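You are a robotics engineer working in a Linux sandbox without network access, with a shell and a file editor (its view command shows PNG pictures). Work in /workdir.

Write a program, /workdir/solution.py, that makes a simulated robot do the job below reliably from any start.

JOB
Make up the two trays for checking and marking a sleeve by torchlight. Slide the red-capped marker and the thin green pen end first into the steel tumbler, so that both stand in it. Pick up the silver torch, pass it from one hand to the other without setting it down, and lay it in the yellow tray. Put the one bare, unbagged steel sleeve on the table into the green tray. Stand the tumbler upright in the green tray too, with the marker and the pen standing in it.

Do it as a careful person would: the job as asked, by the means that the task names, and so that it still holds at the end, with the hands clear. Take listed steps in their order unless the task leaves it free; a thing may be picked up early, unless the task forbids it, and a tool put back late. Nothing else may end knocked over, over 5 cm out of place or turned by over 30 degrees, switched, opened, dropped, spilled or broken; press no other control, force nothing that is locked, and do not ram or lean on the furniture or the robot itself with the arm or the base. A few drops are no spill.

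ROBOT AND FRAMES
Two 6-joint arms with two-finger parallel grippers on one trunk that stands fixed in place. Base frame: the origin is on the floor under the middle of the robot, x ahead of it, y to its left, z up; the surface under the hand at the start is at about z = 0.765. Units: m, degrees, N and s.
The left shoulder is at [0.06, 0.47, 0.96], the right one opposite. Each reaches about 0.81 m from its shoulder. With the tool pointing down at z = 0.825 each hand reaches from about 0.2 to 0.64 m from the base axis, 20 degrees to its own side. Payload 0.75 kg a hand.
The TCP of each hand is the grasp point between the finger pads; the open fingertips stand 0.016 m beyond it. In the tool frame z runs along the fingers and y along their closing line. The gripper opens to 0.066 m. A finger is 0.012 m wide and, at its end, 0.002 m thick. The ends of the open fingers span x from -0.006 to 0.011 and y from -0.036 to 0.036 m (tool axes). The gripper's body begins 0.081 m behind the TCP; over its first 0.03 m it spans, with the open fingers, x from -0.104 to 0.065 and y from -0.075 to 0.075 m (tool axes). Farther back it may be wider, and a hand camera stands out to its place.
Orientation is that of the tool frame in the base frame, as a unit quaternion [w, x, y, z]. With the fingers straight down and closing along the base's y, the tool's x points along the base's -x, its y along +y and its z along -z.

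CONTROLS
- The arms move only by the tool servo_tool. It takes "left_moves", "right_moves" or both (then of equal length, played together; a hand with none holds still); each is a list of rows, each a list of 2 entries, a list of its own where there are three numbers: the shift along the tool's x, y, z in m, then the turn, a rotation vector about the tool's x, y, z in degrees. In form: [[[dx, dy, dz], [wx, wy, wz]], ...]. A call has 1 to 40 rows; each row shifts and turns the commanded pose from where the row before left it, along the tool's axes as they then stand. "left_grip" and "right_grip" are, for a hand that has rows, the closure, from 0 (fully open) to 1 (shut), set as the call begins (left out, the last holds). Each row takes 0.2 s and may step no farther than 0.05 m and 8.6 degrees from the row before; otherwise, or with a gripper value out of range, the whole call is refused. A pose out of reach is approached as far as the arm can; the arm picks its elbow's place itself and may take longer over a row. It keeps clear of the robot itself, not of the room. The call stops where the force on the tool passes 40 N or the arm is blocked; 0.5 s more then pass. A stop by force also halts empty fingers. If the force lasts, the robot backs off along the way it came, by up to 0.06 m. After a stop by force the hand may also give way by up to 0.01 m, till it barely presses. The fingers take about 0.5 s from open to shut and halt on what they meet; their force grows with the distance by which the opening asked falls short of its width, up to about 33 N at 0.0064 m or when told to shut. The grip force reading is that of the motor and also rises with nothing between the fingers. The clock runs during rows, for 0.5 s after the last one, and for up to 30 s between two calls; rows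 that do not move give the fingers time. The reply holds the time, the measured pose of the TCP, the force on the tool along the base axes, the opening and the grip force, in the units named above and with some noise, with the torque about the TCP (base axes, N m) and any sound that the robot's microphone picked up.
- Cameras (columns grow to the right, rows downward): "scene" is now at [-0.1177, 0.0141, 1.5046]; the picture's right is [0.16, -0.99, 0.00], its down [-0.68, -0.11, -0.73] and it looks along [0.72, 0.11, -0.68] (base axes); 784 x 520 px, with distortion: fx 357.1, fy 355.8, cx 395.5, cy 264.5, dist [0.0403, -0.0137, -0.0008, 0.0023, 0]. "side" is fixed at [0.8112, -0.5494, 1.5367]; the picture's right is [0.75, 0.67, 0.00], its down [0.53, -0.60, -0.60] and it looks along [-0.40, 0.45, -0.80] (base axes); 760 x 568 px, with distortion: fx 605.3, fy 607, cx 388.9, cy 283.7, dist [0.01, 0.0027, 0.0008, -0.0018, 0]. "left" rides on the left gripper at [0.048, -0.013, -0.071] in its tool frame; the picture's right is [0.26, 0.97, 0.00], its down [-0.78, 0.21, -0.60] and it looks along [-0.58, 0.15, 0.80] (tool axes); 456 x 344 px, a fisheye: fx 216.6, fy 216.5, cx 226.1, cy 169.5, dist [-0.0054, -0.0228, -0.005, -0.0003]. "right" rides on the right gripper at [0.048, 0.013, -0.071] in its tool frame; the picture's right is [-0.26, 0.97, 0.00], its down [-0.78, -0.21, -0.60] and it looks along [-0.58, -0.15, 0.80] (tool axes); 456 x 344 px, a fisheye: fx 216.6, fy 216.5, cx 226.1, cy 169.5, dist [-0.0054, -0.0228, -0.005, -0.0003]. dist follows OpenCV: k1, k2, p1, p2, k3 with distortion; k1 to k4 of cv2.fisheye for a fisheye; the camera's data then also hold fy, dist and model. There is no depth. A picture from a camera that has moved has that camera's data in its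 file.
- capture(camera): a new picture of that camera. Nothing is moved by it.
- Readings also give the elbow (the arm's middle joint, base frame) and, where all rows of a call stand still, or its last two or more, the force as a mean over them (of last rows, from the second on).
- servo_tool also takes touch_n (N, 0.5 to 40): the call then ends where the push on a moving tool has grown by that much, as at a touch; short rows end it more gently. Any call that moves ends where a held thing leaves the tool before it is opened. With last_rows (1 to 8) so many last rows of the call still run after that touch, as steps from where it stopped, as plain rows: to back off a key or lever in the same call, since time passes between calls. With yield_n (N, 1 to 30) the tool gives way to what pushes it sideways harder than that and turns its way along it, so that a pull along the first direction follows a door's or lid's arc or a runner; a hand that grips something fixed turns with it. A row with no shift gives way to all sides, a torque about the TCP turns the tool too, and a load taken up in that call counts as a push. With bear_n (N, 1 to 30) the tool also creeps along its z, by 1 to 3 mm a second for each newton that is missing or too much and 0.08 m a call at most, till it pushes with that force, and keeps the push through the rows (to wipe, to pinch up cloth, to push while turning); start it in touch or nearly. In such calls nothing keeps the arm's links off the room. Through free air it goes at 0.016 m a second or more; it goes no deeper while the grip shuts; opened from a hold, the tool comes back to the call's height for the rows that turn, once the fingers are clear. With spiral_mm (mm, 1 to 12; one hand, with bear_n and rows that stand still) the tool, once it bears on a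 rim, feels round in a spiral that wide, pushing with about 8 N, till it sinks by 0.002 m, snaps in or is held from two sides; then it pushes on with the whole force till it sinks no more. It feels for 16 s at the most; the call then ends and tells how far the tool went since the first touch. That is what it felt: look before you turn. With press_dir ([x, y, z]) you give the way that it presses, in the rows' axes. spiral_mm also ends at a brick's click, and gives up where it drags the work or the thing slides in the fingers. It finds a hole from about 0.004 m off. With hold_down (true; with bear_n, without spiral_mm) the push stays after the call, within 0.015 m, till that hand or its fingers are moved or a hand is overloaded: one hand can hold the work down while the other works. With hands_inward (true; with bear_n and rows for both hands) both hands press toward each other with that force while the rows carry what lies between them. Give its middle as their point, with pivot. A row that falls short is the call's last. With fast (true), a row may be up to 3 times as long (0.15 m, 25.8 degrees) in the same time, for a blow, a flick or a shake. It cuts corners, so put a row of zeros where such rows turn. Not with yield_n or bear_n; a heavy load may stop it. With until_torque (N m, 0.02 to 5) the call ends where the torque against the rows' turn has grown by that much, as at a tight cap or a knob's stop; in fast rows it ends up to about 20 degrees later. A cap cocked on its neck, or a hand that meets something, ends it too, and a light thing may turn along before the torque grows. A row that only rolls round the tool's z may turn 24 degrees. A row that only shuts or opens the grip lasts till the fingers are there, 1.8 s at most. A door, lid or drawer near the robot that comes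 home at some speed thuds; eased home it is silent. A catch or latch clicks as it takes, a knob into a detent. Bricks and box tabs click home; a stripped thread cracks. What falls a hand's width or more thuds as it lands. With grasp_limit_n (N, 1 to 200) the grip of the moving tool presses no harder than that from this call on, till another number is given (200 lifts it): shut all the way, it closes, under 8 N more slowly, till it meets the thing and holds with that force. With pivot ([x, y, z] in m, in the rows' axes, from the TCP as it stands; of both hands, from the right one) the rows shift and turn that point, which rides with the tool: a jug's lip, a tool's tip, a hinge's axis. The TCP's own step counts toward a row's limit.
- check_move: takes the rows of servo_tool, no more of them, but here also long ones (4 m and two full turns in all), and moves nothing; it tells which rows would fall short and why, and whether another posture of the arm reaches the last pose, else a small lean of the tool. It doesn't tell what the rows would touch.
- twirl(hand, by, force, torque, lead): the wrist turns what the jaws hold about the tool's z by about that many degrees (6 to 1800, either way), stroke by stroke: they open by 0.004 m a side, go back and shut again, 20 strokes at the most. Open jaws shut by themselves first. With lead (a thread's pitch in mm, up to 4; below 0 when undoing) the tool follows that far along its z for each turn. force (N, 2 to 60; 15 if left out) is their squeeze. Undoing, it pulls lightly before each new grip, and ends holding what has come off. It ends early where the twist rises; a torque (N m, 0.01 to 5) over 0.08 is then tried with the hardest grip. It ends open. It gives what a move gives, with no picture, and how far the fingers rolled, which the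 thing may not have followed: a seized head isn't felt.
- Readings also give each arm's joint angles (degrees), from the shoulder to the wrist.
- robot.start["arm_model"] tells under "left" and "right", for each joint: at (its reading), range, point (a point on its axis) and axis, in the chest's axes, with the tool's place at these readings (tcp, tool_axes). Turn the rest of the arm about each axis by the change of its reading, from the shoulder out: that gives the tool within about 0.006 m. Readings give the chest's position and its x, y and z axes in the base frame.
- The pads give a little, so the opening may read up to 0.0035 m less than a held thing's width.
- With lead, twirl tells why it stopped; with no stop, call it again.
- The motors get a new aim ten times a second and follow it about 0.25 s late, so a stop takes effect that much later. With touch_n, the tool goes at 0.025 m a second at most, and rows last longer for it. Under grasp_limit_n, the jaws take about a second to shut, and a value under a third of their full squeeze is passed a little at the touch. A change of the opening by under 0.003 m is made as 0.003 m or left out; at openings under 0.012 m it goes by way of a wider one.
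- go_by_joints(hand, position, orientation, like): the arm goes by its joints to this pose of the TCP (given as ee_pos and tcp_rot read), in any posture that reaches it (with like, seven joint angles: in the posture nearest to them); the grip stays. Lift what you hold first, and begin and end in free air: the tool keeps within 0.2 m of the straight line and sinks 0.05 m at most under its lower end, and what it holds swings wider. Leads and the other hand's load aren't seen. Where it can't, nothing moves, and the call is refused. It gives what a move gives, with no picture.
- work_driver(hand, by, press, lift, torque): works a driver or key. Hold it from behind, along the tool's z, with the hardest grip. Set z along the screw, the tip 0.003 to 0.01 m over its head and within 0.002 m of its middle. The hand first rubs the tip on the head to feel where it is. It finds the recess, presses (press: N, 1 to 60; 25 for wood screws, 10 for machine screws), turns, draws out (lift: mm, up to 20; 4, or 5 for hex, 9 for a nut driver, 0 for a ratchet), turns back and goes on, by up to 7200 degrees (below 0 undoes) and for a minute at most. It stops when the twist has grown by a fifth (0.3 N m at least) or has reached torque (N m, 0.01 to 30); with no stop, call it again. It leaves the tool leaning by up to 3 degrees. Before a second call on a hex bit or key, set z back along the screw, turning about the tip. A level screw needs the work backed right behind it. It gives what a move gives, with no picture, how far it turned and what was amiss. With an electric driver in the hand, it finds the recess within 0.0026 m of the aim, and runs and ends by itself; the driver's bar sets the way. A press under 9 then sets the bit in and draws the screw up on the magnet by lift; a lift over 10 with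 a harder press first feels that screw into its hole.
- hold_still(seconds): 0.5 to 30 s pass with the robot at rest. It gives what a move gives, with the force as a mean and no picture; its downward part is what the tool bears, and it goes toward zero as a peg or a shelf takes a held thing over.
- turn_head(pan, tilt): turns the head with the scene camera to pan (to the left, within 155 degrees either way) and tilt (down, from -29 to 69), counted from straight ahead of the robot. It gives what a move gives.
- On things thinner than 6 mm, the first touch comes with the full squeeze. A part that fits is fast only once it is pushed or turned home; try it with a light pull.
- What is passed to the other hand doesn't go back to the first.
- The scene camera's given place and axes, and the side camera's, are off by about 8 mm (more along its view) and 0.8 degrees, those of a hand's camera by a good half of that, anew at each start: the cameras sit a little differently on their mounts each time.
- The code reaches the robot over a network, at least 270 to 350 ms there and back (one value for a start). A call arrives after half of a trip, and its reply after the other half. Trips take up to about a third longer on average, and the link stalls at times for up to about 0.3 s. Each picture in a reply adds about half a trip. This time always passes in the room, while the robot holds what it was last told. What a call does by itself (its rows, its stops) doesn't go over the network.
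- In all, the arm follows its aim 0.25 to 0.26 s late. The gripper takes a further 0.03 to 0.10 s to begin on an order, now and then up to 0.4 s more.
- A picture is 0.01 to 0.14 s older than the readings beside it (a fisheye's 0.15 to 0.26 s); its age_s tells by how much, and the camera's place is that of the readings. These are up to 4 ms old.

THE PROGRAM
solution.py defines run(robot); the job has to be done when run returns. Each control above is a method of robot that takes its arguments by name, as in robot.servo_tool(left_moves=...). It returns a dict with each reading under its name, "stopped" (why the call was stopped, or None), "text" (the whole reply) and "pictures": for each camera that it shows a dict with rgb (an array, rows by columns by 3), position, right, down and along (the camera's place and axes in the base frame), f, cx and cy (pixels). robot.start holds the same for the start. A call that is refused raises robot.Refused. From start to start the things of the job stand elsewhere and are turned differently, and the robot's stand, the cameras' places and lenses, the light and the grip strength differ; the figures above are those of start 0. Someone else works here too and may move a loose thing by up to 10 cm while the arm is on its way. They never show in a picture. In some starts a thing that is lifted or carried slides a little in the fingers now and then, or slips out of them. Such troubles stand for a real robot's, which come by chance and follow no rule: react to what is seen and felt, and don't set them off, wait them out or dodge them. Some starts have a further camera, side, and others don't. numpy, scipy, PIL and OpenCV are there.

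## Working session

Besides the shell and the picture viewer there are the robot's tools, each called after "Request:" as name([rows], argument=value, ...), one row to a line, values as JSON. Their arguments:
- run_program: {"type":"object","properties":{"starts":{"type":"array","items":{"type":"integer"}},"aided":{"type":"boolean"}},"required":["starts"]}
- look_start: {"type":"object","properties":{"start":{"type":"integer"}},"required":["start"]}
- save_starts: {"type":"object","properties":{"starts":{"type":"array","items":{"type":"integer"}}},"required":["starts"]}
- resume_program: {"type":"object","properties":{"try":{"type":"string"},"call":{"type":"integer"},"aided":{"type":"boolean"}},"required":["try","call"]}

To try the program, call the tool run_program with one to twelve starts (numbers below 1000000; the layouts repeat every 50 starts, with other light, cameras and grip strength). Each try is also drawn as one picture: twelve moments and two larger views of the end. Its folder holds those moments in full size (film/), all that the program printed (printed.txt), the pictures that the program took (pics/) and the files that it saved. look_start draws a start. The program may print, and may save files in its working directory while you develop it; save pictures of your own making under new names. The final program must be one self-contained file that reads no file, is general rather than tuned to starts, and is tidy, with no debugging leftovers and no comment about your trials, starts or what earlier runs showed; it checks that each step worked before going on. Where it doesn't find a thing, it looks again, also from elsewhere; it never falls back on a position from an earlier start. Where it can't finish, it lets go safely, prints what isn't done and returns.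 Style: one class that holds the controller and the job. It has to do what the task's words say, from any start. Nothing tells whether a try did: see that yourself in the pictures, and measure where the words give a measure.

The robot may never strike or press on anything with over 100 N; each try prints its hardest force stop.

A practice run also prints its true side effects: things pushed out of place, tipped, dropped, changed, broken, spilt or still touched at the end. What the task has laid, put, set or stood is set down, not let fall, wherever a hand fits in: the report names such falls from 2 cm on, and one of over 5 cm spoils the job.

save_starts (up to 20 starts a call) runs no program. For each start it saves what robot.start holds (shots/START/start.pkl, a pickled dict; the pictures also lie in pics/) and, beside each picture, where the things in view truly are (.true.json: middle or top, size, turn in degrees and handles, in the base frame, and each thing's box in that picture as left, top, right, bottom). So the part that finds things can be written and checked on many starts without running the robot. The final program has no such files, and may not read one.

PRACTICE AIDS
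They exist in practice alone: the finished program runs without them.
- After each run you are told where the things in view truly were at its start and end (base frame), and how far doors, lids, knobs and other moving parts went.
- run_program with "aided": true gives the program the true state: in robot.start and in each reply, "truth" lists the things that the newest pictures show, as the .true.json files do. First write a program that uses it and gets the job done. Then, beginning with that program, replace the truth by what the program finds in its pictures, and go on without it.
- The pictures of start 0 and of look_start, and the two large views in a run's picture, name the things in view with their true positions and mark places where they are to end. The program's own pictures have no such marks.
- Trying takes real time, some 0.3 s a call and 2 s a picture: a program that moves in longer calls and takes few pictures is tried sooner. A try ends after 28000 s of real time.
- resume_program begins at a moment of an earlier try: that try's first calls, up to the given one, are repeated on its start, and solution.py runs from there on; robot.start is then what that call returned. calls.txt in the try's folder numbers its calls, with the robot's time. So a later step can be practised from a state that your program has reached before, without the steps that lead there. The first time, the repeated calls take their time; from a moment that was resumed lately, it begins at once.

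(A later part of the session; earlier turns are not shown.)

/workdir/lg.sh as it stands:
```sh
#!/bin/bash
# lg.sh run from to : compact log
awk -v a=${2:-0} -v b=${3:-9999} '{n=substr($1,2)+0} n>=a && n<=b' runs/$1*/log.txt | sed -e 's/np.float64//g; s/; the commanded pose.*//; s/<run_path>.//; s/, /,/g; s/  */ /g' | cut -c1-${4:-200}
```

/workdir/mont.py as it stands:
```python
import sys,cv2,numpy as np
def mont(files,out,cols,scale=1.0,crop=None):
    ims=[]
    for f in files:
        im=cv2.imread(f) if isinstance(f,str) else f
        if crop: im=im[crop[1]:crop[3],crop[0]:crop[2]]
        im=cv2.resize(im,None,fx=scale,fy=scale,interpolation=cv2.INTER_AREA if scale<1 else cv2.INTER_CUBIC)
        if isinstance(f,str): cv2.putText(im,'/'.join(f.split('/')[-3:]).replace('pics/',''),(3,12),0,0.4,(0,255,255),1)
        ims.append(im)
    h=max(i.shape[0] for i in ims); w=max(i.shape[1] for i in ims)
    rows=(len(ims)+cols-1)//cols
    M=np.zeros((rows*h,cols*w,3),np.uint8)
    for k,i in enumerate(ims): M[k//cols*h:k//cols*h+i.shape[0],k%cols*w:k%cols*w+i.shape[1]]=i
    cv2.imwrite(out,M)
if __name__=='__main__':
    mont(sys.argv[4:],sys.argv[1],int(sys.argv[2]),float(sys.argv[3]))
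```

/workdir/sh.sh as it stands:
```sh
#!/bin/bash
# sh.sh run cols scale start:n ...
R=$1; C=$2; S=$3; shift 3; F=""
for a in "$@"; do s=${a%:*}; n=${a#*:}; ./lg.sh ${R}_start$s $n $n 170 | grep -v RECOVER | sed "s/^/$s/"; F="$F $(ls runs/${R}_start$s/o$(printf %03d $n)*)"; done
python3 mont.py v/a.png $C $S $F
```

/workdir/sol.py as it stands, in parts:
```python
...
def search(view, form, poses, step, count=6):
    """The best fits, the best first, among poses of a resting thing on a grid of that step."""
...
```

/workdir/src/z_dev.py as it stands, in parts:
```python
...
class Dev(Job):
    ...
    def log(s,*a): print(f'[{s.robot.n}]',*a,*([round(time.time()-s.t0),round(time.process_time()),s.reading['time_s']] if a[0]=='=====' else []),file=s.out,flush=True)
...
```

```bash
cd /workdir && ./lg.sh 014_start84 60 78 170 | grep -v "^\[[0-9]*\] *\(green\|yellow\|marker\|pen\|sleeve\|tumbler\) "; ./lg.sh 014_start84 151 160 170 | grep -v "^\[[0-9]*\] *\(green\|marker\|pen\|torch\) "; ./lg.sh 014_start84 227 240 170 | grep -v "^\[[0-9]*\] *\(green\|marker\|pen\|torch\) "; ./sh.sh 014 3 0.6 84:66 84:69 84:73 84:151 84:155 84:227 > /dev/null
```

```text
[60] grip left 0.052 -> 0.0522 0.0 F [-2.0,3.3,4.7]
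[61] travel left [0.393,0.222,0.855] err [-1.2,-0.7,-0.1] [0.1,0.1,-0.2] q [-35.0,19.0,106.0,-5.0,51.0,16.0] F [-13.3,7.9,0.3] w 0.0522 0.1
[62] slide left [0.394,0.221,0.82] err [0.9,0.2,0.5] [-0.3,-0.2,-0.0] q [-35.0,23.0,107.0,-5.0,45.0,17.0] F [1.9,-2.6,7.4] w 0.0522 0.0
[63] slide left [0.395,0.219,0.785] err [-0.1,0.2,-0.6] [-0.1,-0.1,0.2] q [-35.0,28.0,107.0,-5.0,40.0,17.0] F [-0.6,1.7,5.0] w 0.0522 0.0
[63] pressed left [0.395,0.219,0.785] err [-0.1,0.2,-0.6] [-0.1,-0.1,0.2] q [-35.0,28.0,107.0,-5.0,40.0,17.0] F [-0.6,1.7,5.0] w 0.0522 0.0
[64] grip left 0 -> 0.0263 23.0 F [2.1,-0.6,6.2]
[65] slide left [0.394,0.22,0.834] err [-1.1,0.2,-5.0] [0.4,0.6,0.2] q [-35.0,22.0,106.0,-4.0,48.0,16.0] F [-1.5,0.5,-13.2] w 0.0263 23.3
[66] LOOK left () d [-1.3,2.1,-0.8] e [3.0,-0.4,-5.7]
[66] torch ok [(0.54,0.5,1.0),(0.53,0.5,0.4)] est-true [-1.8,-0.9,-1.6] tilt 1 held [12.6,0.3,-1.7] axis [-1.0,0.004,0.031]
[68] travel left [0.347,-0.041,0.839] err [0.1,1.9,2.8] [0.4,-0.2,-0.2] q [-47.0,40.0,98.0,-111.0,39.0,-138.0] F [-9.8,11.2,5.7] w 0.0263 22.4
[69] LOOK left () d [-17.4,-7.9,-1.2] e [0.0,-3.5,-5.7]
[69] torch ok [(0.4,0.56,1.0),(0.54,0.51,3.1)] est-true [-26.0,13.3,8.0] tilt 64 held [-5.1,1.0,-19.3] axis [-0.869,-0.01,0.495]
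[69] plan_pick right torch yellow tray (6.04,'gap',0.052,'z',[-0.16,0.7,-0.7],'x',[-0.88,-0.41,-0.22])
[70] travel right [0.339,-0.097,0.903] err [0.6,-1.9,-7.5] [-0.3,1.0,-0.1] q [37.0,19.0,110.0,61.0,48.0,-36.0] F [-8.7,-9.0,3.3] w 0.0659 0.1
[71] LOOK right ('torch',) d [-2.4,0.8,0.4] e [-0.2,1.7,-0.1]
[71] torch MISS [(0.23,0.67,3.0)] est-true [-25.7,13.3,7.6] tilt 64 held [-5.1,1.0,-19.3] axis [-0.869,-0.01,0.495]
[72] travel right [0.379,-0.177,0.943] err [0.7,0.9,0.4] [0.0,0.0,0.0] q [24.0,13.0,108.0,54.0,60.0,-36.0] F [-1.0,0.6,-8.8] w 0.0659 0.1
[73] LOOK right ('torch',) d [-2.3,0.1,0.8] e [-0.1,1.6,-0.1]
[73] torch ok [(0.3,0.67,3.5)] est-true [-27.0,10.9,6.1] tilt 64 held [-5.1,1.0,-19.3] axis [-0.869,-0.01,0.495]
[73] plan_pick right torch yellow tray (5.23,'gap',0.052,'z',[0.07,0.77,-0.63],'x',[-0.9,-0.22,-0.37])
[74] grip right 0.052 -> 0.0522 0.1 F [0.6,1.4,-8.4]
[75] travel right [0.363,-0.07,0.902] err [0.6,0.4,0.4] [0.2,0.5,0.0] q [40.0,19.0,112.0,77.0,33.0,-46.0] F [2.0,1.0,6.0] w 0.0522 0.1
[76] slide right [0.366,-0.043,0.88] err [0.5,-0.5,0.9] [-0.1,0.2,-0.1] q [43.0,24.0,108.0,80.0,30.0,-48.0] F [-9.1,-12.7,5.2] w 0.0522 0.1
[77] slide right [0.368,-0.016,0.858] err [12.1,-9.2,5.3] [0.3,-0.8,-1.6] q [44.0,29.0,104.0,84.0,28.0,-50.0] F [-7.2,-24.8,13.5] w 0.0525 0.9
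[78] pressed right [0.368,-0.016,0.858] err [13.5,-8.9,5.8] [0.6,-0.8,-1.8] q [44.0,29.0,104.0,85.0,28.0,-51.0] F [-4.3,-10.1,9.6] w 0.0518 0.0
[78] RECOVER the right hand met something before the torch
[151] LOOK scene ('sleeve','green tray') d [-17.2,1.6,-0.3] e [-0.9,-1.6,0.6]
[151] yellow tray ok [(0.76,0.88,0.9)] 
[151] tumbler ok [(0.66,1.0,0.5)] est-true [-0.2,3.4,-0.5] tilt 0
[151] sleeve ok [(0.61,1.0,0.3)] est-true [1.9,2.1,0.5] tilt 0
[151] plan_pick left sleeve green tray (7.61,'gap',0.034,'z',[0.29,-0.46,-0.84],'x',[-0.44,0.71,-0.54])
[151] plan_pick right sleeve green tray None
[151] plan_pick left sleeve green tray (7.61,'gap',0.034,'z',[0.29,-0.46,-0.84],'x',[-0.44,0.71,-0.54])
[152] travel left [0.418,0.013,0.921] err [-0.4,1.8,-7.7] [0.3,1.3,-0.3] q [-49.0,28.0,85.0,-11.0,35.0,10.0] F [-10.9,13.7,1.3] w 0.0659 0.0
[153] LOOK left ('sleeve',) d [-0.8,0.3,-5.2] e [3.9,-3.2,-4.9]
[153] yellow tray ok [(0.65,0.96,2.4)] est-true [2.2,2.2,0.5] tilt 0
[153] tumbler ok [(0.68,1.0,1.3)] est-true [-0.5,3.1,-0.5] tilt 0
[153] sleeve ok [(0.71,1.0,0.9)] est-true [0.7,2.0,0.5] tilt 0
[153] plan_pick left sleeve green tray (7.02,'gap',0.034,'z',[0.29,-0.46,-0.84],'x',[-0.44,0.71,-0.54])
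[154] travel left [0.441,-0.067,0.889] err [3.6,0.1,2.4] [-0.2,-0.3,0.4] q [-53.0,45.0,57.0,-7.0,43.0,2.0] F [-15.9,21.3,-0.9] w 0.0659 0.0
[155] LOOK left ('sleeve',) d [-0.5,0.8,-6.0] e [3.7,-3.6,-4.3]
[155] yellow tray ok [(0.67,0.86,0.6)] est-true [2.1,2.0,0.5] tilt 0
[155] sleeve ok [(0.68,1.0,1.1)] est-true [-0.6,2.5,0.5] tilt 0
[155] plan_pick left sleeve green tray (6.32,'gap',0.034,'z',[0.28,-0.46,-0.84],'x',[-0.44,0.72,-0.54])
[156] grip left 0.034 -> 0.034 0.2 F [4.8,-6.8,4.8]
[157] travel left [0.478,-0.024,0.854] err [-3.4,0.1,-6.8] [0.4,0.8,-0.1] q [-47.0,46.0,65.0,-13.0,37.0,13.0] F [17.7,-19.9,-4.3] w 0.034 0.0
[158] slide left [0.488,-0.04,0.824] err [0.7,1.6,6.5] [0.1,-0.3,0.1] q [-48.0,51.0,58.0,-12.0,37.0,12.0] F [-18.1,21.0,1.9] w 0.034 0.1
[159] slide left [0.498,-0.056,0.795] err [3.9,-11.2,28.1] [-1.6,-3.7,-2.2] q [-49.0,58.0,47.0,-11.0,38.0,13.0] F [-14.3,12.9,13.3] w 0.034 0.0
[160] pressed left [0.498,-0.056,0.795] err [4.0,-12.7,28.0] [-1.7,-3.7,-2.4] q [-49.0,59.0,46.0,-11.0,38.0,13.0] F [-21.4,23.2,4.2] w 0.034 0.1
[160] RECOVER the left hand met something before the sleeve
[227] LOOK left ('sleeve',) d [1.9,1.3,-1.5] e [4.7,-3.0,-4.4]
[227] yellow tray ok [(0.83,0.95,0.3)] est-true [1.8,1.2,0.5] tilt 0
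[227] tumbler ok [(0.66,0.56,0.7)] est-true [-0.8,2.9,-0.5] tilt 0
[227] sleeve ok [(0.62,1.0,1.7)] est-true [-0.6,3.9,0.5] tilt 0
[227] plan_pick left sleeve green tray (6.68,'gap',0.034,'z',[0.53,-0.14,-0.84],'x',[0.81,-0.21,0.54])
[228] grip left 0.034 -> 0.034 0.0 F [-5.2,8.1,1.5]
[229] travel left [0.489,0.0,0.85] err [-0.7,1.3,-2.3] [0.0,0.4,0.2] q [-53.0,48.0,61.0,24.0,47.0,122.0] F [-14.1,21.3,0.9] w 0.034 0.2
[230] slide left [0.507,-0.005,0.821] err [-1.2,0.2,0.8] [0.0,0.3,-0.2] q [-52.0,54.0,55.0,23.0,46.0,124.0] F [-14.9,17.6,3.9] w 0.034 0.0
[231] slide left [0.526,-0.009,0.792] err [1.3,-0.9,3.4] [0.0,-0.6,-0.2] q [-51.0,61.0,47.0,23.0,47.0,126.0] F [-19.4,24.4,7.9] w 0.034 0.2
[231] pressed left [0.526,-0.009,0.792] err [1.3,-0.9,3.4] [0.0,-0.6,-0.2] q [-51.0,61.0,47.0,23.0,47.0,126.0] F [-19.4,24.4,7.9] w 0.034 0.2
[232] grip left 0 -> 0.0111 23.2 F [-5.7,3.5,6.5]
[233] slide left [0.527,-0.012,0.846] err [-4.7,10.6,-44.1] [2.9,3.1,0.1] q [-51.0,60.0,45.0,21.0,52.0,129.0] F [-2.9,2.7,-2.1] w 0.0111 22.6
[233] RECOVER the left hand was stopped in row 9 (left hand): the force on the tool passed its limit at 40 N (the readings are from after the stop)
[234] slide left [0.522,-0.002,0.845] err [-3.5,5.0,-35.2] [2.2,1.7,0.2] q [-51.0,60.0,43.0,19.0,57.0,131.0] F [4.9,-5.0,0.8] w 0.0111 23.1
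[235] travel left [0.451,0.265,0.851] err [59.2,-254.2,-43.5] [4.8,7.4,-34.1] q [-51.0,59.0,46.0,19.0,57.0,132.0] F [-18.5,22.5,-0.1] w 0.0111 22.9
[235] RECOVER the left hand was stopped in row 6 (left hand): the force on the tool passed its limit at 40 N (the readings are from after the stop)
[236] slide left [0.511,0.011,0.848] err [-3.5,2.6,-31.7] [1.9,1.6,-0.3] q [-51.0,59.0,43.0,18.0,62.0,134.0] F [10.3,-11.6,-16.4] w 0.0111 23.3
[237] slide left [0.511,0.011,0.848] err [-4.9,4.2,-31.9] [2.0,2.0,-0.2] q [-51.0,59.0,44.0,18.0,62.0,134.0] F [-10.7,13.7,-2.8] w 0.0107 22.6
[238] travel left [0.28,0.47,1.06] err [221.0,-448.9,-246.7] [-32.2,-7.1,160.1] q [-51.0,59.0,44.0,17.0,64.0,135.0] F [8.4,-9.0,-0.3] w 0.0111 23.1
[238] RECOVER the left hand was stopped in row 8 (left hand): the force on the tool passed its limit at 40 N (the readings are from after the stop)
[239] slide left [0.501,0.021,0.852] err [-3.7,3.2,-25.6] [1.5,1.6,0.2] q [-51.0,58.0,42.0,16.0,69.0,137.0] F [3.7,-4.3,-15.2] w 0.0107 23.3
[240] slide left [0.501,0.021,0.852] err [-3.1,3.2,-21.8] [1.7,1.6,-0.3] q [-51.0,58.0,41.0,16.0,69.0,137.0] F [8.9,-10.8,-0.6] w 0.0107 23.0
```

View /workdir/v/a.png

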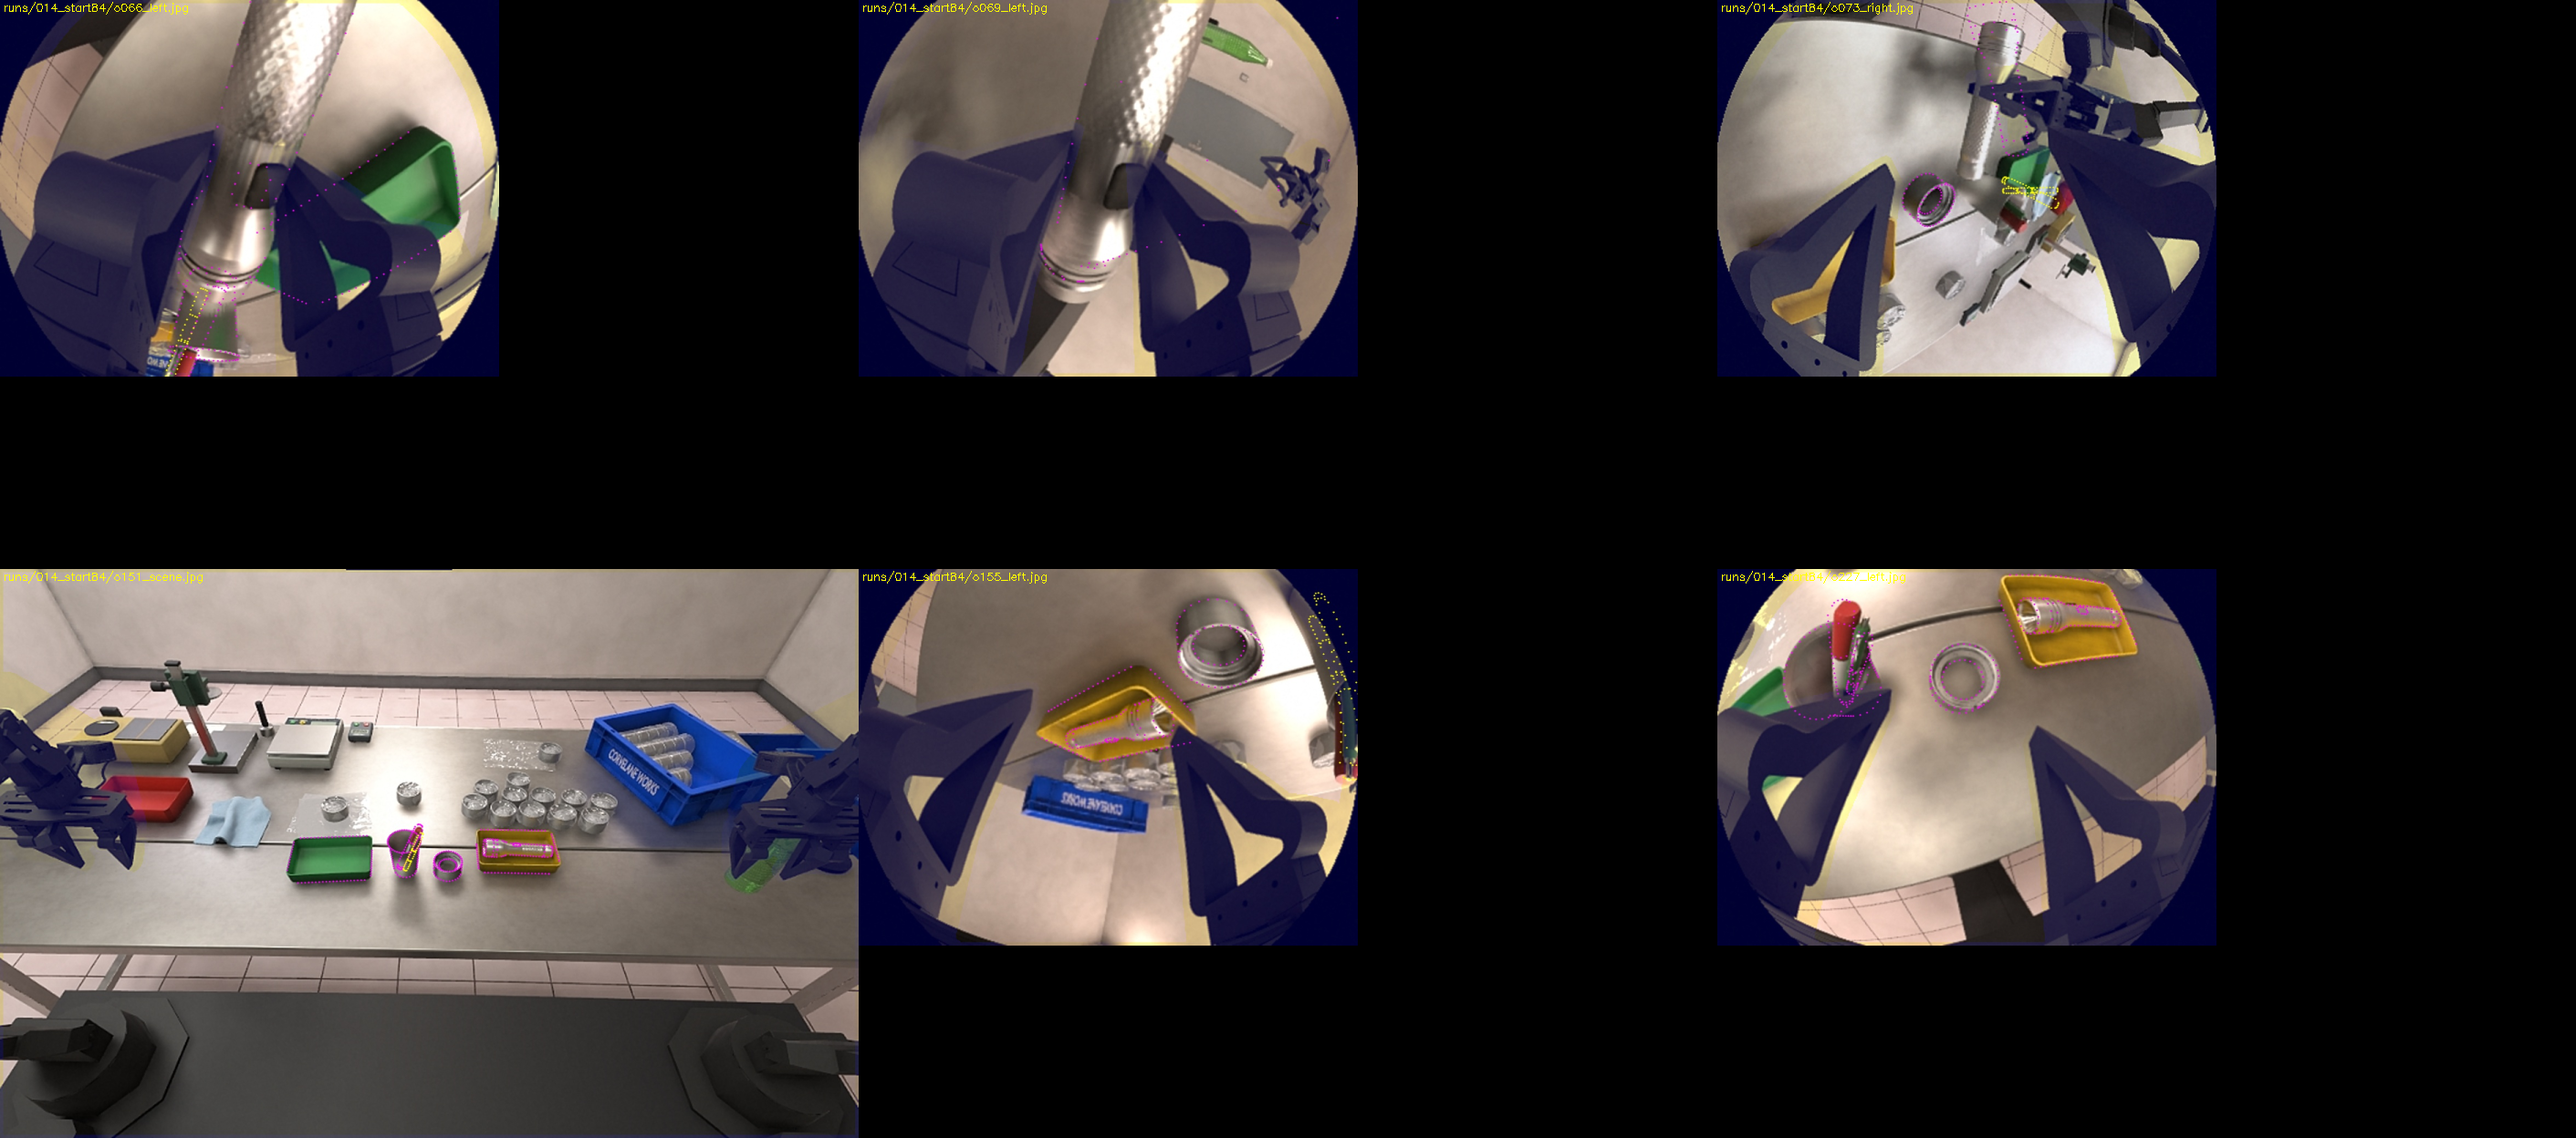

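```bash
cd /workdir && cat >> sag.py <<'EOF'
EOF
python3 - <<'EOF'
import re,glob,numpy as np
R=[]
for d in sorted(glob.glob('runs/01[0124]*')):
    want=None; nxt=None; q0=None
    L=open(d+'/log.txt').read().split('\n')
    for i,l in enumerate(L):
        if 'plan_pick' in l: want=l.split()[3]
        if want=='sleeve' and re.search(r'grip \w+ 0 -> 0.01',l):
            q=eval(re.search(r'q (\[.*?\])',L[i-1])[1]); a=[eval(x) for x in re.findall(r'\[[^\]]*\]',L[i+1])[1:]]
            stop=any('passed its limit' in x for x in L[i+1:i+14] if 'RECOVER' in x)
            if len(a)>4: R.append((q[2],q[1],a[1][2],round(np.linalg.norm(a[4])),'STOP'*stop))
print(sorted(R))
EOF
grep -B3 -A2 "passed its" runs/014_start58/log.txt | cut -c1-200; python3 tg.py 014 tumbler; ./sh.sh 014 3 0.55 62:118 62:132 62:146 62:160 57:119 57:135 | grep -E "marker|pen" | cut -c1-110
```

```text
[(47.0, 61.0, -44.1, 4, 'STOP'), (52.0, 56.0, -18.0, 13, ''), (53.0, 56.0, -18.2, 13, ''), (57.0, 53.0, -18.3, 13, ''), (57.0, 54.0, -30.5, 23, 'STOP'), (61.0, 52.0, -19.6, 14, ''), (61.0, 52.0, -19.0, 13, ''), (62.0, 50.0, -8.4, 9, ''), (62.0, 52.0, -16.7, 13, ''), (62.0, 53.0, -46.5, 36, 'STOP'), (63.0, 50.0, -18.3, 14, ''), (63.0, 50.0, -18.2, 13, ''), (63.0, 50.0, -16.3, 15, ''), (63.0, 50.0, -13.5, 13, ''), (64.0, 49.0, -17.2, 15, ''), (64.0, 49.0, -12.0, 14, ''), (65.0, 49.0, -15.4, 12, ''), (66.0, 48.0, -13.3, 13, ''), (66.0, 48.0, -12.9, 14, ''), (68.0, 47.0, -16.9, 14, ''), (68.0, 47.0, -13.0, 14, ''), (68.0, 47.0, -11.0, 13, ''), (77.0, 43.0, -10.2, 14, ''), (78.0, 43.0, -11.4, 14, ''), (79.0, 43.0, -15.0, 14, ''), (83.0, 39.0, -12.2, 14, ''), (92.0, 35.0, -9.5, 14, ''), (117.0, 22.0, -2.9, 14, ''), (124.0, 18.0, -2.2, 15, '')]
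[36] slide right [0.324, -0.102, 0.813] err [-0.0, 0.5, 0.7] [-0.1, -0.1, 0.0] q [62.0, 29.0, 99.0, -22.0, 51.0, -87.0] F [0.6, 3.2, 5.7] w 0.0358 0.1
[37] slide right [0.336, -0.106, 0.777] err [0.1, 1.4, 2.7] [0.3, -0.4, 0.3] q [60.0, 34.0, 99.0, -24.0, 45.0, -86.0] F [-5.8, -4.2, 13.4] w 0.0362 2.7
[37] pressed right [0.335, -0.106, 0.78] err [1.0, 1.1, -0.2] [0.3, -0.4, 0.3] q [60.0, 34.0, 99.0, -24.0, 45.0, -86.0] F [-5.8, -4.2, 13.4] w 0.0362 2.7
[38] RECOVER the right hand was stopped in row 1 (right hand): the force on the tool passed its limit at 40 N (the readings are from after the stop); the commanded pose is now the measured one
[39] grip right 0.019 -> 0.0189 0.1 F [0.1, -1.3, -0.3]
[40] slide right [0.321, -0.101, 0.828] err [-1.5, -1.9, -3.7] [-0.6, 0.5, -0.1] q [62.0, 28.0, 99.0, -21.0, 52.0, -88.0] F [0.4, -1.6, -9.3] w 0.0189 0.0
014_start57 124 r tilt  -42 w 0.0119 F 33.2  ed to 0.012 m on the tumbler
014_start57 140 r tilt   33 w 0.0076 F 32.9  7.0 6.7 <t2 [5,-2,0]> 6.5 6.5 6.5
014_start57 162 l tilt  -10 w 0.0035 F 32.9  3.5 <t4 [0,2,0]> 3.5 <t1 [0,3,0]> 3.2 3.2 3.2
014_start58 143 l tilt   33 w 0.0083 F 33.4  5.8 5.8 <t8 [-4,2,1]> 5.1 <t14 [-1,0,0]> 5.1 5.1 5.1
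014_start59 120 l tilt  -22 w 0.0037 F 26.3  3.7 <t2 [5,5,1]> 3.7 <t0 [3,4,-1]> 3.7 3.7 3.7
014_start62 123 l tilt  -42 w 0.011 F 19.4  ed to 0.011 m on the tumbler
014_start62 137 l tilt  -42 w 0.0162 F 19.7  ed to 0.016 m on the tumbler
014_start62 151 l tilt  -42 w 0.0131 F 19.3  ed to 0.013 m on the tumbler
014_start62 165 l tilt  -42 w 0.0062 F 19.9  5.8 5.8 <t3 [-2,6,-6]> 5.8 <t41 [0,0,1]> 5.8 5.8 5.8
014_start84 270 l tilt  -22 w 0.0041 F 23.3  4.1 <t3 [0,3,0]> 4.1 <t1 [-1,2,3]> 4.1 4.1 4.1
62[118] marker ok [] 4.28 est-true [2.3,2.5,-1.1] tilt 78
62[118] pen ok [] 5.48 est-true [-5.4,13.0,-0.2] tilt 104
62[132] marker ok [] 2.46 est-true [-7.6,2.0,-2.2] tilt 87
62[132] pen ok [] 4.77 est-true [-3.5,10.3,-1.2] tilt 102
62[146] marker ok [] 2.87 est-true [-4.2,4.1,-1.2] tilt 89
62[146] pen ok [] 7.97 est-true [3.9,1.9,-1.4] tilt 101
62[160] marker ok [] 4.82 est-true [0.6,-2.1,-1.0] tilt 74
62[160] pen ok [] 8.46 est-true [5.2,1.2,2.0] tilt 78
57[119] marker ok [] 2.9 est-true [6.9,3.1,-0.9] tilt 100
57[119] pen ok [] 4.46 est-true [-11.9,-3.8,5.3] tilt 119
57[135] marker ok [] 6.91 est-true [7.3,-2.8,-3.2] tilt 79
57[135] pen ok [] 3.93 est-true [7.3,-3.4,1.0] tilt 119
```

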